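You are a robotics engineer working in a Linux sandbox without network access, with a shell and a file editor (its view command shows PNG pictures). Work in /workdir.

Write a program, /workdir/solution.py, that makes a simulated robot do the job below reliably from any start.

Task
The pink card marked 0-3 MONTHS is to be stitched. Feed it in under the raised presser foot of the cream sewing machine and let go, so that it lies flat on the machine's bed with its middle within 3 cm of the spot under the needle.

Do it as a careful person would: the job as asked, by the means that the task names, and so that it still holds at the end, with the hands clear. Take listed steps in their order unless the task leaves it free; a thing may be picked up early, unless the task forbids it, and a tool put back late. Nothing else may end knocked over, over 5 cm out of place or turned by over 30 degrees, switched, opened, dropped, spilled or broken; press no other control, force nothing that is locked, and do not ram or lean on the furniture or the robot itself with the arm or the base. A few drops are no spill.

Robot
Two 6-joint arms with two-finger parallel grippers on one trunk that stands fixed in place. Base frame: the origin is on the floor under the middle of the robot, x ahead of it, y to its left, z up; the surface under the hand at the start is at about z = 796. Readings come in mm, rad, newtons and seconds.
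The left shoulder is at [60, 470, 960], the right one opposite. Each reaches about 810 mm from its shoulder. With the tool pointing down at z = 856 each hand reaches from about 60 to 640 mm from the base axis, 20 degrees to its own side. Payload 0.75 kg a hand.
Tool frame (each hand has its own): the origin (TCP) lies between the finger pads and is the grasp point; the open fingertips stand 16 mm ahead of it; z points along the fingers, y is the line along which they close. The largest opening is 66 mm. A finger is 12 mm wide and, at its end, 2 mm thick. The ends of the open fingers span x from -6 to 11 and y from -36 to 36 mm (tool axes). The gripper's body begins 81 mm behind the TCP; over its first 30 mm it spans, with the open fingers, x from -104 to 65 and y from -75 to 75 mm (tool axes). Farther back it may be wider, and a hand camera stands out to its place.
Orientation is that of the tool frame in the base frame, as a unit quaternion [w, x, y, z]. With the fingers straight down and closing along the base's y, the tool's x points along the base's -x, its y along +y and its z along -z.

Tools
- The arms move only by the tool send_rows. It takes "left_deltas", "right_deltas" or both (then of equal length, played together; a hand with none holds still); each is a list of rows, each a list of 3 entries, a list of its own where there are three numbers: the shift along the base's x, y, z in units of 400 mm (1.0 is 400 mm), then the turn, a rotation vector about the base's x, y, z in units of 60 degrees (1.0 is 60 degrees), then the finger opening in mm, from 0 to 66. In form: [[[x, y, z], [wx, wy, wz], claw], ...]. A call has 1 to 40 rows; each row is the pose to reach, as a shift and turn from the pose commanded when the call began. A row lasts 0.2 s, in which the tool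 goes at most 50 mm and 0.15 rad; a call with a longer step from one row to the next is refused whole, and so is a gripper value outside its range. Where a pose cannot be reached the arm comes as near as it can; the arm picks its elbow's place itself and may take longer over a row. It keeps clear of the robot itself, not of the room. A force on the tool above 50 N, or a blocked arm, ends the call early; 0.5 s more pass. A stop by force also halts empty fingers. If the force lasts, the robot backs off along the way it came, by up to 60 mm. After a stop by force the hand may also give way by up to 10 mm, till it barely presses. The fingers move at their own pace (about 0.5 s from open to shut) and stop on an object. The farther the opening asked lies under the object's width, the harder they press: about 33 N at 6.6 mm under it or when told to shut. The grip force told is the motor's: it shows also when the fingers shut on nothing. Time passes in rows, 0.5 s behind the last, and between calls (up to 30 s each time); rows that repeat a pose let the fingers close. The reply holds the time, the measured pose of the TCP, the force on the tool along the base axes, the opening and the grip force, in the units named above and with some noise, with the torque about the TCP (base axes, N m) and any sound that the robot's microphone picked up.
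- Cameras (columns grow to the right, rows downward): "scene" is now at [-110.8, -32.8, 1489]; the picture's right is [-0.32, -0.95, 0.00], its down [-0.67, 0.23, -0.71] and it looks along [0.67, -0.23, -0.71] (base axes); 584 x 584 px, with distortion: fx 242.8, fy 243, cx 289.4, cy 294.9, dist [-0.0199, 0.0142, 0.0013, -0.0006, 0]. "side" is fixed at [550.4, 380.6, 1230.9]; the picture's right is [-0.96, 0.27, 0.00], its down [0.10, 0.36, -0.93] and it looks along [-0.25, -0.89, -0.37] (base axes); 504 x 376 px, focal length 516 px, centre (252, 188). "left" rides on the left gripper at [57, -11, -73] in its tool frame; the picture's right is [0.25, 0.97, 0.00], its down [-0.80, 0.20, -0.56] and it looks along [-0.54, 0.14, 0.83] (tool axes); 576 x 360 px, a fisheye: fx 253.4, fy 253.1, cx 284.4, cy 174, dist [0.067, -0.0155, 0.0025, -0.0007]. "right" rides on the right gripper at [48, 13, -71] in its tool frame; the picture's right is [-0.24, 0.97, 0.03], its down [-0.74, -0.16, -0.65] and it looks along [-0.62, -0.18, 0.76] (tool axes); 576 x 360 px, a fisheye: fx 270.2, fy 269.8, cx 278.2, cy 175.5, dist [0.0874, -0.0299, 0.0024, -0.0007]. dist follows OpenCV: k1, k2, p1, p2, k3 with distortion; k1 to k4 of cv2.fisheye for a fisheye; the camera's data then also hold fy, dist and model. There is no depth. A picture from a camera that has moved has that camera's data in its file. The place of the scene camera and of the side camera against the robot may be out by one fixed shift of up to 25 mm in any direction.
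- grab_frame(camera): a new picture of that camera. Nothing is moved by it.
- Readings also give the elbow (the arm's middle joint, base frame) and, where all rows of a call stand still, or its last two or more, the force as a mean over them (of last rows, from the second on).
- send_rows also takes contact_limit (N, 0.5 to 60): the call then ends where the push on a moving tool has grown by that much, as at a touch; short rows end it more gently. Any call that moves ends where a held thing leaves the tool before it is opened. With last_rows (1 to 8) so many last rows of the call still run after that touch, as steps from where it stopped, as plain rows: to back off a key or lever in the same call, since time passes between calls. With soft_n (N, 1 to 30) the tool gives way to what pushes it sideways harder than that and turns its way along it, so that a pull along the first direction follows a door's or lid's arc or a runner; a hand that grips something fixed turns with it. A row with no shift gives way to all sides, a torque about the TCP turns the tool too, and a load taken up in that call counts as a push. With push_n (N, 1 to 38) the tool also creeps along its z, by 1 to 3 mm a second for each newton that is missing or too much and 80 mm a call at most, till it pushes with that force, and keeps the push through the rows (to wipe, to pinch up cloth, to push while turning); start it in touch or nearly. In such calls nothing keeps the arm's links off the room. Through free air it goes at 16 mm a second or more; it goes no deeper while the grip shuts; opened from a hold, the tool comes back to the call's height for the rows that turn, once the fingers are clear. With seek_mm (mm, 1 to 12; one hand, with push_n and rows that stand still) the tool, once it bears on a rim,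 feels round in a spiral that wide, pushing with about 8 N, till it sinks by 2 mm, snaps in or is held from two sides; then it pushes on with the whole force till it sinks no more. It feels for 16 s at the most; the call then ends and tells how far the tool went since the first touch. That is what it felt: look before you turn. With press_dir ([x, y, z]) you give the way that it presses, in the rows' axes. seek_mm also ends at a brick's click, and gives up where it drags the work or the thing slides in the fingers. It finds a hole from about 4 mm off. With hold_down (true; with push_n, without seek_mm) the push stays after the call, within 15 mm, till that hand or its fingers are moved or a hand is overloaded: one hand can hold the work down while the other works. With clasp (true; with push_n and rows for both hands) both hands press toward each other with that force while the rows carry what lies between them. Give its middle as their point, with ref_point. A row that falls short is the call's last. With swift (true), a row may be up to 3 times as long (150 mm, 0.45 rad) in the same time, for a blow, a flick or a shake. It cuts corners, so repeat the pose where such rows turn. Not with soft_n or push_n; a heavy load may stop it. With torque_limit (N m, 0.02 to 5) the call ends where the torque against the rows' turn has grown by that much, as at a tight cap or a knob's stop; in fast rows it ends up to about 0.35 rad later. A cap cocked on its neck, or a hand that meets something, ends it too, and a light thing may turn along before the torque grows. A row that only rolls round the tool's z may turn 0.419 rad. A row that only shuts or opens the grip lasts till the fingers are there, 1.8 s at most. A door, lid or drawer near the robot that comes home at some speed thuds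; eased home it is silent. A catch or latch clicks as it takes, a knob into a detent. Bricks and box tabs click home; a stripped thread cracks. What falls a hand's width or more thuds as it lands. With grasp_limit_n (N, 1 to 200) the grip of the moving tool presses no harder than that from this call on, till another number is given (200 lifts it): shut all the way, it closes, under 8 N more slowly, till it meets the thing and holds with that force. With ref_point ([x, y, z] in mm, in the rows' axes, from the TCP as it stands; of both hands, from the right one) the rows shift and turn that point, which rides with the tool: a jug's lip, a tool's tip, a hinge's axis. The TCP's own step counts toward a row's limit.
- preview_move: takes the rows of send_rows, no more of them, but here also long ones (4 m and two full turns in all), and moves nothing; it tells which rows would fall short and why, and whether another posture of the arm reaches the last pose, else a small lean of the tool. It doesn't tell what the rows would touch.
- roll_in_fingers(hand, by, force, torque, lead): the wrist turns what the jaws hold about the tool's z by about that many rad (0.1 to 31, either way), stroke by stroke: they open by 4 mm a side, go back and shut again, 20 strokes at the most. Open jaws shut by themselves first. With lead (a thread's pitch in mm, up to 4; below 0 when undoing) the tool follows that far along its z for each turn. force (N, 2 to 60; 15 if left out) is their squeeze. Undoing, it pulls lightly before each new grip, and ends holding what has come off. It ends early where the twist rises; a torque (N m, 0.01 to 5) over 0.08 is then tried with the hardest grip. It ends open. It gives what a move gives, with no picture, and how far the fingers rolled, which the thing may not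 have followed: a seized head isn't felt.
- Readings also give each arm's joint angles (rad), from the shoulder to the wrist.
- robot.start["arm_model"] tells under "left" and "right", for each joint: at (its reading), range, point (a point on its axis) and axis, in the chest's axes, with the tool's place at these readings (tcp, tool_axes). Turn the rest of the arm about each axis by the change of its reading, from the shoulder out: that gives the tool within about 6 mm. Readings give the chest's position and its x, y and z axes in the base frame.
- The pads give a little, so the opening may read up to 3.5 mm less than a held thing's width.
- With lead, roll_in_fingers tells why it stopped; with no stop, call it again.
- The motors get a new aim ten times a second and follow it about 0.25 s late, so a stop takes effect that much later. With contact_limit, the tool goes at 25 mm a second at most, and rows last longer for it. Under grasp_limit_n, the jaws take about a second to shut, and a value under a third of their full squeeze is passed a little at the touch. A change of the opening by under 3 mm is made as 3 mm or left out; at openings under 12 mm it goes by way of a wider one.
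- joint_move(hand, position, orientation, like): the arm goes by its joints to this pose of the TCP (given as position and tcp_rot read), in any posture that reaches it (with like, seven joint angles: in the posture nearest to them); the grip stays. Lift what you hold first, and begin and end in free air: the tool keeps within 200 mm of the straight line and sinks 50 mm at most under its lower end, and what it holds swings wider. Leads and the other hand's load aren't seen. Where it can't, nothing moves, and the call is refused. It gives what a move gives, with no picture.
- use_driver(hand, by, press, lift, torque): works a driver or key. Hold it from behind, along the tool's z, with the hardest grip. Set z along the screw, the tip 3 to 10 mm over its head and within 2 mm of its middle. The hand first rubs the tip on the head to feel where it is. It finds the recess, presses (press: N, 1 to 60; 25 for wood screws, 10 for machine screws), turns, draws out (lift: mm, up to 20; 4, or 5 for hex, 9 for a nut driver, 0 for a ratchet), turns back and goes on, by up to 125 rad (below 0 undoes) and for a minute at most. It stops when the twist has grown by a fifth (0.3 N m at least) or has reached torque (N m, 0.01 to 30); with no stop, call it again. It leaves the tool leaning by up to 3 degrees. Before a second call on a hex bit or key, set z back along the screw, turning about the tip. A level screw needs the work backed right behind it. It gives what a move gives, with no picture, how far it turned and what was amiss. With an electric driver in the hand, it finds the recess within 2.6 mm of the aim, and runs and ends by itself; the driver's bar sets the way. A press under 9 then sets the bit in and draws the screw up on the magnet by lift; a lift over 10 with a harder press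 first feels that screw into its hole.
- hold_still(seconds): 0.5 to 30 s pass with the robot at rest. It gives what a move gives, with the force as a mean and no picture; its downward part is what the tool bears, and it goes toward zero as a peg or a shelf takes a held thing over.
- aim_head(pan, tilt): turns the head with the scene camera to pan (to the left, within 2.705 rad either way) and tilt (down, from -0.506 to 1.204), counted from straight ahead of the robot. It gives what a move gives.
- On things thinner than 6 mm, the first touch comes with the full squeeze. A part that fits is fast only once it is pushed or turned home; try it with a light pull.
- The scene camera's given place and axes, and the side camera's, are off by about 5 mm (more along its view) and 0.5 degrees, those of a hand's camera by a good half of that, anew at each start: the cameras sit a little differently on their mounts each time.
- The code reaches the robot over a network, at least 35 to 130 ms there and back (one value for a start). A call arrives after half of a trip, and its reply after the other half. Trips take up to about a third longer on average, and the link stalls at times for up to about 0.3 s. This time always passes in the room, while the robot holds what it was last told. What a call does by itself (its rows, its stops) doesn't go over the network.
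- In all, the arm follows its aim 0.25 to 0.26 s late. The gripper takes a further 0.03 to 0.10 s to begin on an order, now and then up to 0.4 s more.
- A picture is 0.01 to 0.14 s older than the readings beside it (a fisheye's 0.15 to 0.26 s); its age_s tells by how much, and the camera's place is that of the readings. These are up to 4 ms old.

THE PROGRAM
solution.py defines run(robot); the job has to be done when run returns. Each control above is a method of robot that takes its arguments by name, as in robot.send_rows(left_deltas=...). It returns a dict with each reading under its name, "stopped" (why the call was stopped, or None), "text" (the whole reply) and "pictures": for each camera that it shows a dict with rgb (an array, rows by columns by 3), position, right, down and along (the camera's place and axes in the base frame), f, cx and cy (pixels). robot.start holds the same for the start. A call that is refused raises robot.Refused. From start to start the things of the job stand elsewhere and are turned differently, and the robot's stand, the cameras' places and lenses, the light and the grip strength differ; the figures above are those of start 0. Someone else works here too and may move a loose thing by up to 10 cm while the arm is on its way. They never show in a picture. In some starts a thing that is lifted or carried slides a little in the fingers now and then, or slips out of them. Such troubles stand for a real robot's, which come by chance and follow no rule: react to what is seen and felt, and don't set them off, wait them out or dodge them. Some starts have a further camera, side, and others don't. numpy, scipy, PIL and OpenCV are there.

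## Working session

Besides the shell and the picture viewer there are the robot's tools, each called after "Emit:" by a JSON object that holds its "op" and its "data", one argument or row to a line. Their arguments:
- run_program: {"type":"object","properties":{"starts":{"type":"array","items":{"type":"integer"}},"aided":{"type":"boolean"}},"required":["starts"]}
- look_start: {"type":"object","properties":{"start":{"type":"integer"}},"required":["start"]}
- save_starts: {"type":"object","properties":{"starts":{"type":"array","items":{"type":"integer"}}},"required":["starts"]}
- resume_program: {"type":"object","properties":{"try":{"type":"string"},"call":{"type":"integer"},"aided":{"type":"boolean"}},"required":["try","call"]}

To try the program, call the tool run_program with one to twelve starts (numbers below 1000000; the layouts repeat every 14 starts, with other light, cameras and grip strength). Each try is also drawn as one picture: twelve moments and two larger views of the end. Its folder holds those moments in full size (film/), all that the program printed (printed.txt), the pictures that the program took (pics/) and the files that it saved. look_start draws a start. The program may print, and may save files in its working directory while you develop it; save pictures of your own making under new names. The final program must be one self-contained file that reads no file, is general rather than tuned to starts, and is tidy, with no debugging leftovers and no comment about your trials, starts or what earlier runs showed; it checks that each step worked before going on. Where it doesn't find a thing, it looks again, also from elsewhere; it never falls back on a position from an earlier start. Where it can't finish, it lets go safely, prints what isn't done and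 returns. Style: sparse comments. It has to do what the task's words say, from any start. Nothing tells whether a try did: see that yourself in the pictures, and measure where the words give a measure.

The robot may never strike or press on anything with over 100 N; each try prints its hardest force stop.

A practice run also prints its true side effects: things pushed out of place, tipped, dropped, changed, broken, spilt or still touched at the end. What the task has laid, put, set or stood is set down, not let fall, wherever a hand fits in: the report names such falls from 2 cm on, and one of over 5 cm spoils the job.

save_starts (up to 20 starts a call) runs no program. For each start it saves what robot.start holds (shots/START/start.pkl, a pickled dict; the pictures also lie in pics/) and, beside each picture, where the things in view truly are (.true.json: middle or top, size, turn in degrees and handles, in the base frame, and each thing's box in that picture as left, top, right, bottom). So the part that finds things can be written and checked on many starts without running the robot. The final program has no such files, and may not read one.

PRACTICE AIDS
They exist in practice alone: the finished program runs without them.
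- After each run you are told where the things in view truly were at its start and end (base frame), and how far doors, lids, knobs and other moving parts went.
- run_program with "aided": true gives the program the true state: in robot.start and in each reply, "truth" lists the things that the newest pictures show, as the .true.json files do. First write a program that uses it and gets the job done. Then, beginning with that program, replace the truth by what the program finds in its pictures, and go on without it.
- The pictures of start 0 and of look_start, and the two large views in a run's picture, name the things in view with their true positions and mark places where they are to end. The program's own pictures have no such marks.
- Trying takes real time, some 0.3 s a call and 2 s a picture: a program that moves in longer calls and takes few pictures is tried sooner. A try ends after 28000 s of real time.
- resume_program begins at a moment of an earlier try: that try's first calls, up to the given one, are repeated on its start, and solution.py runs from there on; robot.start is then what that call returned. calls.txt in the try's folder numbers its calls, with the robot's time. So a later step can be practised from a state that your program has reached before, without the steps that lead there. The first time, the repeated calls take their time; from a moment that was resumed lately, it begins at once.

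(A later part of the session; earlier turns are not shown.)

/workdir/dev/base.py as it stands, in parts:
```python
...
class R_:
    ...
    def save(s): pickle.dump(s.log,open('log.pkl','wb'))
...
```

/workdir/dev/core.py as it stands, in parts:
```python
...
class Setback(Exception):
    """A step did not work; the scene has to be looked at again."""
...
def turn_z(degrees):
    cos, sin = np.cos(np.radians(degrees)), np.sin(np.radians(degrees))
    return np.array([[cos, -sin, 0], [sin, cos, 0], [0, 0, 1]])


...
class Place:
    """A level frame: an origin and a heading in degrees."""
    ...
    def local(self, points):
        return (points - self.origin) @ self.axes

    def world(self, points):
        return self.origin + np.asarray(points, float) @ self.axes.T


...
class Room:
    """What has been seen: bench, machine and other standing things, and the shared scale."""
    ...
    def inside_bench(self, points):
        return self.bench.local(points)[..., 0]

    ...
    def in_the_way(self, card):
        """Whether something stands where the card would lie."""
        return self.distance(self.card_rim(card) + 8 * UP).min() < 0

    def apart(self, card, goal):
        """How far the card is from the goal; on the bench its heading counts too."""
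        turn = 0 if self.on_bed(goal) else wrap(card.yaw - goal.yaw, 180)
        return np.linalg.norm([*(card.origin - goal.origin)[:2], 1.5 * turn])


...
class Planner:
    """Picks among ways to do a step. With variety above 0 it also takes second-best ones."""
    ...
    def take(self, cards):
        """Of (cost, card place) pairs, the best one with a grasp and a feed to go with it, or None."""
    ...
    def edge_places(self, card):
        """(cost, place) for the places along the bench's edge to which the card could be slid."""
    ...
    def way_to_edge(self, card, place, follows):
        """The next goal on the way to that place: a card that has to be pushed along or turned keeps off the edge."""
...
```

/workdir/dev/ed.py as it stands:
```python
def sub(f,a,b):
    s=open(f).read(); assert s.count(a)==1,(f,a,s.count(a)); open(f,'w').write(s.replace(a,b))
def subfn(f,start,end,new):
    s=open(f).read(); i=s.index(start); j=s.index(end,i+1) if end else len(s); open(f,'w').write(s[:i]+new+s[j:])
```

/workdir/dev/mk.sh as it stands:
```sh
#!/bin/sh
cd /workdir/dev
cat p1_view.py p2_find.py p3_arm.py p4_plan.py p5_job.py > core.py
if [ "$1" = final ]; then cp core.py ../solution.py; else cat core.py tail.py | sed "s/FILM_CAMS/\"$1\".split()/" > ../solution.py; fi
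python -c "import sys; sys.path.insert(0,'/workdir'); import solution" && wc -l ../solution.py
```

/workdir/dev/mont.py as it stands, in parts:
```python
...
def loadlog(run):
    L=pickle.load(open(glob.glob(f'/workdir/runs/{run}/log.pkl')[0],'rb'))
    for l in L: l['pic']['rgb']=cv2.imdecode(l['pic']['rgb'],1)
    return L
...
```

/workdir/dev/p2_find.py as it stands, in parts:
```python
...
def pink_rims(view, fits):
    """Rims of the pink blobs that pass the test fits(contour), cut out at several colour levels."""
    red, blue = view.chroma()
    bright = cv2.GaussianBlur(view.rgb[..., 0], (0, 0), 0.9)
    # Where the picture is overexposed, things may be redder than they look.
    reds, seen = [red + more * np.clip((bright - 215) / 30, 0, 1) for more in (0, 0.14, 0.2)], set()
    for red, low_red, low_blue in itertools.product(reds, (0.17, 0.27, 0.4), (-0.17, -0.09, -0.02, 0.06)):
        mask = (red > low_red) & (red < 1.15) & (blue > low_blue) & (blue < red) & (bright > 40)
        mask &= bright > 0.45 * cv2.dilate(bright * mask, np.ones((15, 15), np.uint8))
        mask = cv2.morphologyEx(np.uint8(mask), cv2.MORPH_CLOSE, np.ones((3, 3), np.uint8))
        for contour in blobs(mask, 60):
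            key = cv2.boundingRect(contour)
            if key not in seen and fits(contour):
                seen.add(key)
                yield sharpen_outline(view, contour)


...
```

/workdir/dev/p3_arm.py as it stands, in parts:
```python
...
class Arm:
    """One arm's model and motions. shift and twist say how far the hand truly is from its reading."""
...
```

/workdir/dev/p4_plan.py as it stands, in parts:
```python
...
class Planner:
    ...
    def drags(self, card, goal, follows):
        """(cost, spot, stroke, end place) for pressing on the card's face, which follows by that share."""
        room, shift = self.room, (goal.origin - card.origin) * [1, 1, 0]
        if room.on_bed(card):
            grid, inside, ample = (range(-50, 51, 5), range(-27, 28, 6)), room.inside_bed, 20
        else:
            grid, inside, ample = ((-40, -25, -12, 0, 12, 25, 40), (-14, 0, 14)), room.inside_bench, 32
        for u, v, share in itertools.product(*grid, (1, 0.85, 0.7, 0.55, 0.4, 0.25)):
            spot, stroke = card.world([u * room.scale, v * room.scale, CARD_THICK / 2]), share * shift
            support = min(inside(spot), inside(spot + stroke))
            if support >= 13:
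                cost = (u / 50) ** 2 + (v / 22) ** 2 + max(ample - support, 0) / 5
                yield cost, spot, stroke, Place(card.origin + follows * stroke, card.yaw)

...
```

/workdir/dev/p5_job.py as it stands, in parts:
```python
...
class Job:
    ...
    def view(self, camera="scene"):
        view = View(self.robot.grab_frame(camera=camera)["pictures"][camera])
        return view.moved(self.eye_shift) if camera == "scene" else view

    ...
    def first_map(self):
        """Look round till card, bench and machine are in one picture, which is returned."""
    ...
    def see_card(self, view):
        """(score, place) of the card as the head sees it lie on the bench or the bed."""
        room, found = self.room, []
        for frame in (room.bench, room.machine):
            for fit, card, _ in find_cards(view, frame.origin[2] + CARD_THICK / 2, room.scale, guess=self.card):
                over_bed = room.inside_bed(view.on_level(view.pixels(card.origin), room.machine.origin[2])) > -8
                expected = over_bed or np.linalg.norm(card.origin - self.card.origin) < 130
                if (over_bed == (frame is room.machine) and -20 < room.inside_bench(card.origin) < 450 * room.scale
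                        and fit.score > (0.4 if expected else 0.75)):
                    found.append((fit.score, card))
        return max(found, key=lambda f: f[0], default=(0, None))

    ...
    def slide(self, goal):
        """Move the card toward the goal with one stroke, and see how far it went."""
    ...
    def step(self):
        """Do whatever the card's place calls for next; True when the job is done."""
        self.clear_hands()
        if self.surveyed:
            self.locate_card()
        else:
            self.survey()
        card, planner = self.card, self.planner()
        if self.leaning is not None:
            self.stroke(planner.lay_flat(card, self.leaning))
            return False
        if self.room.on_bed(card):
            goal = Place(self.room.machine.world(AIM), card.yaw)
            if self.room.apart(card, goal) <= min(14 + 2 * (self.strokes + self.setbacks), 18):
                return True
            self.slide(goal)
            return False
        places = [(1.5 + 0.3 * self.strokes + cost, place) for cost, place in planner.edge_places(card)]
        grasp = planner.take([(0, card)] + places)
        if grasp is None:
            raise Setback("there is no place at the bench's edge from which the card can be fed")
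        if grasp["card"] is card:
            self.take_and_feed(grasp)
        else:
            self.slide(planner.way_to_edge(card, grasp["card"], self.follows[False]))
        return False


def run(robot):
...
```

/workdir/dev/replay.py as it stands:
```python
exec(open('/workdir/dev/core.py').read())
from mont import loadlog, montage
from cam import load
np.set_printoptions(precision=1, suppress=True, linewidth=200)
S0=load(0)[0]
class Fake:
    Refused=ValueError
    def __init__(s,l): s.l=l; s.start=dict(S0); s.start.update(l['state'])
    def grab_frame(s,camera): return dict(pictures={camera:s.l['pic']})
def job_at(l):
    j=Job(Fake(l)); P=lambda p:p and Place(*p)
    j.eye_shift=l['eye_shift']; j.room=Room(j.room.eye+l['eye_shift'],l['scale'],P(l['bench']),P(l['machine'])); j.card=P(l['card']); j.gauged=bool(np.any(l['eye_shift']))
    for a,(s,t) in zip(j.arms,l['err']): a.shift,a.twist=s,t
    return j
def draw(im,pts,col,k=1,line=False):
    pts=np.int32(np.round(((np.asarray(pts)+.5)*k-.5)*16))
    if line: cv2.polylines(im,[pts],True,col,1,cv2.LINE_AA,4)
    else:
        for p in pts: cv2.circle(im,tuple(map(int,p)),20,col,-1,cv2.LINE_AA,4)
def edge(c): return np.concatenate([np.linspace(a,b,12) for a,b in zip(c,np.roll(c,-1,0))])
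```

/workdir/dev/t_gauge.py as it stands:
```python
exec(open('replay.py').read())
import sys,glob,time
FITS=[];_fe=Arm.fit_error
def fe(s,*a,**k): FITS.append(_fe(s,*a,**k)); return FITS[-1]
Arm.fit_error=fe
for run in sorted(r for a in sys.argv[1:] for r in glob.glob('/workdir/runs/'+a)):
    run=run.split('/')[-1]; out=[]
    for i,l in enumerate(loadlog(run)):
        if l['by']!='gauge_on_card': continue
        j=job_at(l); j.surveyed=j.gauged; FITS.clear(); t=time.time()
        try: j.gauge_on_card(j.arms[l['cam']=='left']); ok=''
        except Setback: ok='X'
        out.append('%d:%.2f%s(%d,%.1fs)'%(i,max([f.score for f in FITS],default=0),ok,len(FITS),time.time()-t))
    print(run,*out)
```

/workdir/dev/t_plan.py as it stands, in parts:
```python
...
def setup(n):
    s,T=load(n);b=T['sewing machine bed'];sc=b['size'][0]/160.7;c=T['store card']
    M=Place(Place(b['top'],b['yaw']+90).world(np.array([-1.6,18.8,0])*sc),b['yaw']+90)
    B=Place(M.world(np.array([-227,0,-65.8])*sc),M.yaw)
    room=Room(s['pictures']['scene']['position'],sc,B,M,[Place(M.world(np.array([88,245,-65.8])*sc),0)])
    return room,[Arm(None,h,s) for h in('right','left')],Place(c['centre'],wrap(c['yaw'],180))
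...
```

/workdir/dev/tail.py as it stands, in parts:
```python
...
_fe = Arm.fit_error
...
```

View /workdir/m1.png

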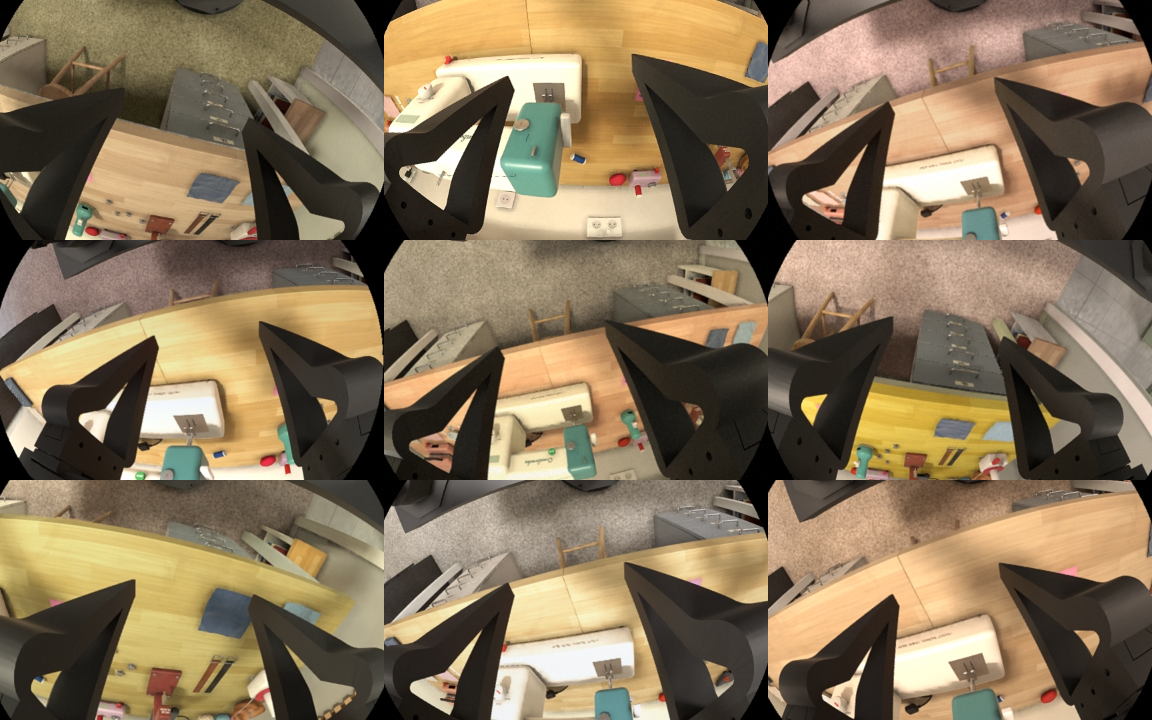

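```bash
cd /workdir/dev; cat > t_stress.py <<'E'
import os; os.environ['OMP_NUM_THREADS']=os.environ['OPENBLAS_NUM_THREADS']='1'
exec(open('replay.py').read())
import sys,glob,time,collections
from multiprocessing import Pool
cv2.setNumThreads(1)
def cast(l,g,r,b): return dict(l,pic=dict(l['pic'],rgb=np.clip(l['pic']['rgb']*g*np.exp([r,0,b]),0,255).round()))
def test(l,kind):
    j=job_at(l); j.surveyed=j.gauged
    if kind=='first_map':
        n=[]
        def aim(**k):
            n.append(1)
            if len(n)>1: raise Setback('x')
        j.robot.aim_head=aim; j.first_map(); r=j.room
        return np.r_[r.machine.local(j.card.origin)[:2]/r.scale, r.inside_bench(j.card.origin)/r.scale]
    if kind=='locate_card':
        c=j.see_card(j.view())[1]
        if c is None: raise Setback('x')
        return c.origin
    a=j.arms[l['cam']=='left']; getattr(j,kind)(a); return a.shift
def one(run):
    L=loadlog(run); rnd=np.random.default_rng(int(run.split('start')[1])); out=[]
    for kind in KINDS:
        I=[i for i,l in enumerate(L) if l['by']==kind]
        for i in sorted(set(I[:1]+I[-1:])):
            try: ref=test(L[i],kind)
            except Setback: continue
            for _ in range(3):
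                p=np.round([np.exp(rnd.uniform(-.4,.25)),*rnd.uniform(-.08,.08,2)],2)
                try: e=np.linalg.norm(test(cast(L[i],*p),kind)-ref)
                except Setback: e=999
                out.append((kind,run,i,p.tolist(),round(e)))
    return out
if __name__=='__main__':
    KINDS=sys.argv[1].split(',')
    R=sum(Pool(2).map(one,[r.split('/')[-1] for a in sys.argv[2:] for r in sorted(glob.glob('/workdir/runs/'+a))]),[])
    for k in KINDS:
        E=np.array([r[-1] for r in R if r[0]==k]); print(k,len(E),'fail',(E==999).sum(),'>6',((E>6)&(E<999)).sum())
        for r in [r for r in R if r[0]==k and r[-1]>6][:12]: print('   ',*r[1:])
E
time python t_stress.py first_map,locate_card,gauge_on_card,gauge_on_plate '02[3479]*'
```

```text
first_map 90 fail 0 >6 11
    023_start13 0 [1.18, 0.06, 0.05] 28
    023_start13 0 [0.79, -0.07, 0.07] 7
    023_start7 0 [1.01, 0.06, 0.04] 7
    023_start9 0 [1.11, 0.03, 0.07] 10
    023_start9 0 [1.17, 0.07, -0.08] 8
    024_start43 0 [1.02, -0.07, -0.08] 10
    024_start43 6 [0.67, -0.03, 0.07] 8
    024_start44 0 [0.73, -0.04, -0.02] 14
    024_start44 0 [1.26, -0.05, 0.06] 9
    027_start109 0 [0.95, 0.05, 0.04] 7
    027_start109 0 [0.74, 0.0, 0.01] 11
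locate_card 171 fail 0 >6 0
gauge_on_card 171 fail 3 >6 2
    023_start13 9 [1.25, 0.03, -0.01] 14
    029_start102 55 [0.7, -0.05, -0.04] 999
    029_start117 1 [0.87, -0.08, 0.04] 30
    029_start117 20 [0.71, 0.05, 0.05] 999
    029_start120 54 [1.03, 0.01, 0.05] 999
gauge_on_plate 93 fail 1 >6 0
    024_start46 8 [1.25, 0.0, -0.01] 999
real	4m47.738s
user	9m0.138s
sys	0m1.439s
```

```bash
cd /workdir/dev; cat > t_s2.py <<'E'
src=open('t_stress.py').read().split("if __name__")[0]; exec(src)
for run,i,p in [('023_start13',0,[1.18,.06,.05]),('023_start13',0,[.79,-.07,.07]),('023_start7',0,[1.01,.06,.04]),('023_start9',0,[1.11,.03,.07]),('023_start9',0,[1.17,.07,-.08]),('024_start43',0,[1.02,-.07,-.08]),('024_start44',0,[.73,-.04,-.02]),('024_start44',0,[1.26,-.05,.06]),('027_start109',0,[.74,0,.01])]:
    l=loadlog(run)[i]; print(run,test(l,'first_map'),test(cast(l,*p),'first_map'))
E
python t_s2.py; python t_gauge.py '029*102' '029*120' '027*10[789]' | cut -c1-330
```

```text
023_start13 [-61.1 234.6 166.7] [-72.3 256.3 180.3]
023_start13 [-61.1 234.6 166.7] [-55.8 231.  163.2]
023_start7 [-31.5 224.7 184.1] [-35.3 229.7 186.3]
023_start9 [-31.  179.5 191.3] [-27.  172.5 185. ]
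023_start9 [-31.  179.5 191.3] [-33.2 186.4 194.5]
024_start43 [-67.1 209.5 178.8] [-73.5 216.1 182.9]
024_start44 [  0.6 241.4 224.2] [  1.3 230.2 215. ]
024_start44 [  0.6 241.4 224.2] [  0.7 234.2 218.4]
027_start109 [-31.2 217.4 193. ] [-34.  226.3 198.5]
027_start107 1:1.00(9,0.2s) 3:1.00(9,0.2s) 9:1.00(9,0.2s) 18:1.00(8,0.2s)
027_start108 1:1.00(9,0.1s) 3:0.88(7,0.1s) 9:0.95(11,0.3s) 18:1.00(21,0.5s)
027_start109 1:1.00(5,0.1s) 3:0.82(11,0.4s) 9:0.95(9,0.3s) 18:0.97(4,0.1s)
029_start102 1:1.00(9,0.3s) 3:1.00(8,0.3s) 9:1.00(8,0.3s) 14:1.00(6,0.2s) 20:0.97(23,0.8s) 28:1.00(9,0.3s) 34:0.97(18,0.6s) 44:1.00(5,0.2s) 49:1.00(14,0.5s) 55:0.97(7,0.3s)
029_start120 1:1.00(6,0.2s) 3:1.00(7,0.2s) 9:1.00(11,0.3s) 15:1.00(11,0.3s) 24:1.00(11,0.3s) 34:0.95(7,0.2s) 40:1.00(10,0.3s) 49:1.00(12,0.3s) 54:0.65(14,0.5s)
```

```bash
cd /workdir/dev; cat > t_s3.py <<'E'
src=open('t_stress.py').read().split("if __name__")[0]; exec(src)
FITS=[];_fe=Arm.fit_error
def fe(s,*a,**k): FITS.append(_fe(s,*a,**k)); return FITS[-1]
Arm.fit_error=fe; ims=[]
for run,i,p in [('029_start120',54,[1,0,0]),('029_start102',55,[.7,-.05,-.04]),('029_start117',1,[1,0,0]),('023_start13',9,[1.25,.03,-.01])]:
    l=cast(loadlog(run)[i],*p); FITS.clear()
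    try: test(l,'gauge_on_card')
    except Setback: pass
    im=np.uint8(l['pic']['rgb']).copy()
    if FITS: f=max(FITS,key=lambda f:f.score); draw(im,f.rim,(0,0,255)); print(f.x,f.score)
    ims.append(im)
from PIL import Image
Image.fromarray(np.vstack([np.hstack(ims[:2]),np.hstack(ims[2:4])])).save('/workdir/m1.png')
E
python t_s3.py
```

```text
[ -7.  -11.8   4.6  -1.3  -1.2   0.2] 0.65
[-44.2 -51.2  67.   12.6   0.9  -2.3] 0.5193548387096775
[  1.8 -25.8 -11.4   0.5   0.3   0.5] 0.875
[ -0.8 -14.1  -3.1  -3.    3.9  -5.6] 0.75
```

View /workdir/m1.png

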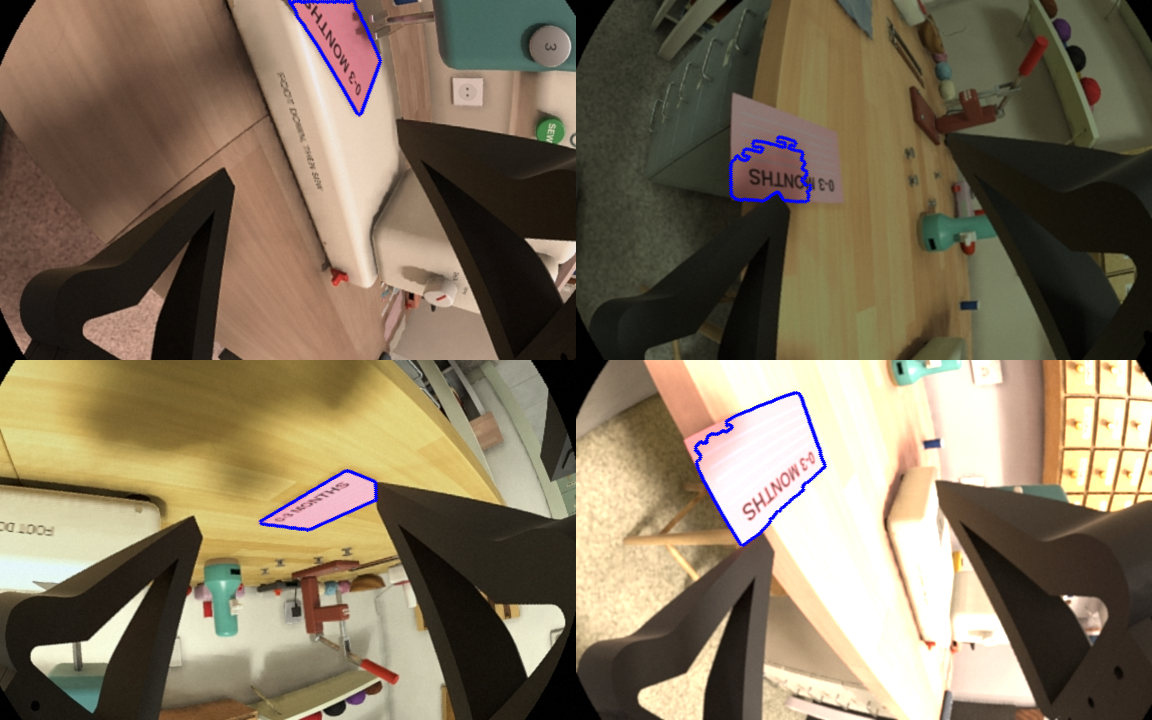

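```bash
cd /workdir/dev; python - <<'E'
from ed import *
sub('p2_find.py',"(0.17, 0.27, 0.4)","(0.09, 0.17, 0.27, 0.4)")
sub('p2_find.py',"(0, 0.14, 0.2)]","(0, 0.13)]")
sub('p5_job.py',"(0.4 if expected else 0.75)","(0.55 if expected else 0.75)")
sub('p5_job.py',"min(14 + 2 * (self.strokes + self.setbacks), 18)","min(13 + self.strokes + self.setbacks, 17)")
E
./mk.sh ""; cat t_plan.py; time python t_stress.py first_map,locate_card,gauge_on_card '027*' '023*13' '029*'
```

```text
1542 ../solution.py
import sys,time
exec(open('core.py').read())
from cam import load
def setup(n):
    s,T=load(n);b=T['sewing machine bed'];sc=b['size'][0]/160.7;c=T['store card']
    M=Place(Place(b['top'],b['yaw']+90).world(np.array([-1.6,18.8,0])*sc),b['yaw']+90)
    B=Place(M.world(np.array([-227,0,-65.8])*sc),M.yaw)
    room=Room(s['pictures']['scene']['position'],sc,B,M,[Place(M.world(np.array([88,245,-65.8])*sc),0)])
    return room,[Arm(None,h,s) for h in('right','left')],Place(c['centre'],wrap(c['yaw'],180))
if __name__=='__main__':
  for n in map(int,sys.argv[1:]):
    room,arms,card=setup(n);B,M=room.bench,room.machine;arm=arms[0];t=time.time()
    P=Planner(arms,room,0);G=P.take([(0,card)]+[(1.5+c,p) for c,p in P.edge_places(card)])
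    if not G: print(n,'none');continue
    lean=lambda a:(round(heading(a[:,2])-B.yaw),round(np.degrees(np.arcsin(-a[2,2]))))
    gap=lambda poses,w:(lambda m,r,f:round((room.distance(m)-r)[:,~f].min()))(*arm.balls(arm.solve(poses),w))
    t1=time.time();S=P.slide(card,P.way_to_edge(card,G['card'],.2),.2);F=G['feed']
    print(n,'shift',((G['card'].origin-card.origin)@B.axes).round()[:2],'in',round(float(room.inside_bench(G['card'].origin))),S and (S['arm'].side[0],lean(S['press'][1]),round(np.linalg.norm(S['stroke']))),'grasp',lean(G['low'][1]),gap([G['low'],G['scoop'][0]],66),G['held'].origin[:2].round(),'feed',lean(F['shed'][0][1]),lean(F['shed'][-1][1])[1],M.local(F['card'].origin)[:2].round(),M.local(F['tip'])[:2].round(),[gap([p],22) for p in F['shed'][::4]],G['joints'][3:].round(1),F['joints'][3:].round(1),arm.solve(F['shed'],F['joints'])[-1,3:].round(1),'%.1f %.1f'%(t1-t,time.time()-t1))
first_map 48 fail 0 >6 3
    027_start109 0 [0.95, 0.05, 0.04] 7
    027_start109 0 [0.74, 0.0, 0.01] 11
    023_start13 0 [1.0, -0.08, 0.07] 25
locate_card 93 fail 0 >6 1
    023_start13 17 [1.08, 0.08, -0.08] 7
gauge_on_card 96 fail 1 >6 1
    023_start13 9 [1.25, 0.03, -0.01] 15
    029_start120 54 [1.03, 0.01, 0.05] 999
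real	2m58.263s
user	5m46.621s
sys	0m0.970s
```

```bash
cd /workdir/dev; cat > t_sim.py <<'E'
import os; os.environ['OMP_NUM_THREADS']=os.environ['OPENBLAS_NUM_THREADS']='1'
exec(open('t_plan.py').read().split("if __name__")[0])
from multiprocessing import Pool
np.set_printoptions(precision=0,suppress=True)
POST={0:(97,235),1:(165,295),2:(108,268),3:(122,205),4:(115,230),5:(200,240),6:(142,290),7:(218,268),8:(174,227),9:(83,255),10:(132,308),11:(121,292),12:(171,239),13:(214,201)}
def case(seed):
    n=seed%14; rnd=np.random.default_rng(seed); room,arms,card=setup(n); M=room.machine
    room=Room(room.eye,room.scale,room.bench,M,[Place(M.world([*POST[n],-65.8*room.scale]),0)])
    while True:
        c=Place(card.origin+turn_z(rnd.uniform(0,360))[:,0]*rnd.uniform(50,100),card.yaw+rnd.uniform(-30,30))
        if not room.in_the_way(c) and room.inside_bench(c.origin)>25: return room,arms,c,rnd
def one(seed):
    room,arms,card,rnd=case(seed); M=room.machine; log=[f'{seed} L{seed%14}',M.local(card.origin)[:2],round(card.yaw-M.yaw)]
    true_follow=rnd.choice([0.2,0.93]); follows=1.0; strokes=setbacks=0; t=time.process_time()
    for _ in range(30):
        P=Planner(arms,room,setbacks)
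        G=P.take([(0,card)]+[(1.5+.3*strokes+c,p) for c,p in P.edge_places(card)])
        if G and G['card'] is card: log.append('OK'); break
        S=G and P.slide(card,P.way_to_edge(card,G['card'],follows),follows)
        if not S:
            log.append('noslide' if G else 'nograsp'); log.append('FAIL'); break
        strokes+=1; before=card
        if S['on_face']: card=Place(card.origin+true_follow*S['stroke'],card.yaw+rnd.normal(0,6)); follows=true_follow
        else: card=Place(S['end'].origin+np.r_[rnd.normal(0,.05,2)*np.linalg.norm(S['stroke']),0],S['end'].yaw+rnd.normal(0,.12)*np.linalg.norm(S['stroke']))
        setbacks=setbacks+1 if room.apart(card,S['end'])>.7*room.apart(before,S['end']) else 0
        log.append(S['arm'].side[0]+'fe'[not S['on_face']])
    else: log.append('LONG')
    print(*log,'%.0fs'%(time.process_time()-t),flush=True)
if __name__=='__main__': Pool(2).map(one,eval(sys.argv[1]),1)
E
timeout 570 python t_sim.py 'range(56)' | sort -n
```

```text
0 L0 [-87. 257.] 25 rf rf OK 15s
1 L1 [-157.  187.] -21 rf OK 36s
2 L2 [-15. 302.] 19 rf re re re OK 25s
3 L3 [-134.  225.] 18 rf OK 38s
4 L4 [-29. 266.] 29 lf rf OK 32s
5 L5 [-84. 140.] 1 lf OK 9s
6 L6 [-183.  129.] -8 rf OK 13s
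7 L7 [-118.  195.] 17 rf OK 20s
8 L8 [-146.  115.] -7 rf OK 8s
9 L9 [  8. 139.] 6 rf rf OK 52s
10 L10 [ -6. 191.] 20 rf OK 20s
11 L11 [-88. 211.] 1 rf re re re OK 40s
12 L12 [-173.  277.] -19 lf le OK 19s
13 L13 [  1. 162.] 19 rf rf OK 65s
14 L0 [-140.  185.] 12 rf re re re re OK 25s
15 L1 [-85. 115.] -9 rf re OK 31s
16 L2 [-64. 202.] -24 rf OK 11s
17 L3 [-151.  145.] 3 rf OK 26s
18 L4 [-162.  355.] -13 lf le le OK 22s
19 L5 [-185.  283.] -14 lf OK 13s
20 L6 [-130.  216.] -23 rf re OK 21s
21 L7 [-36. 180.] 13 rf re re re OK 41s
22 L8 [-113.  132.] -27 re rf re re re OK 35s
23 L9 [-106.  199.] -9 rf re re re OK 84s
24 L10 [-99. 267.] 4 rf re OK 25s
25 L11 [ -3. 292.] -17 rf OK 30s
26 L12 [-200.   92.] 3 rf OK 8s
27 L13 [-82. 169.] -23 rf OK 42s
28 L0 [-116.  170.] 16 rf OK 11s
29 L1 [  8. 232.] 1 noslide FAIL 11s
30 L2 [ -5. 310.] -24 rf OK 12s
31 L3 [-141.  163.] 10 rf re re OK 69s
32 L4 [-50. 361.] -7 lf le le OK 26s
33 L5 [-176.  263.] 24 lf le le OK 34s
34 L6 [-24. 144.] -15 lf le le OK 30s
35 L7 [-85. 323.] 26 rf re le OK 56s
36 L8 [-136.  269.] 24 rf OK 13s
37 L9 [-56. 123.] -3 rf OK 32s
```

```bash
cd /workdir/dev; python - <<'E'
from ed import *
sub('p4_plan.py',"((-40, -25, -12, 0, 12, 25, 40), (-14, 0, 14))","((-51, -40, -25, -12, 0, 12, 25, 40, 51), (-26, -14, 0, 14, 26))")
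sub('p4_plan.py','''            grid, inside, ample = ((-51, -40, -25, -12, 0, 12, 25, 40, 51), (-26, -14, 0, 14, 26)), room.inside_bench, 32''','''            grid, inside, ample = (range(-52, 53, 13), range(-26, 27, 13)), room.inside_bench, 32''')
E
./mk.sh ""; timeout 200 python t_sim.py '[29,1]'; cp p*.py tail.py bak4/
```

```text
1542 ../solution.py
29 L1 [  8. 232.] 1 rf rf OK 30s
1 L1 [-157.  187.] -21 rf OK 34s
```

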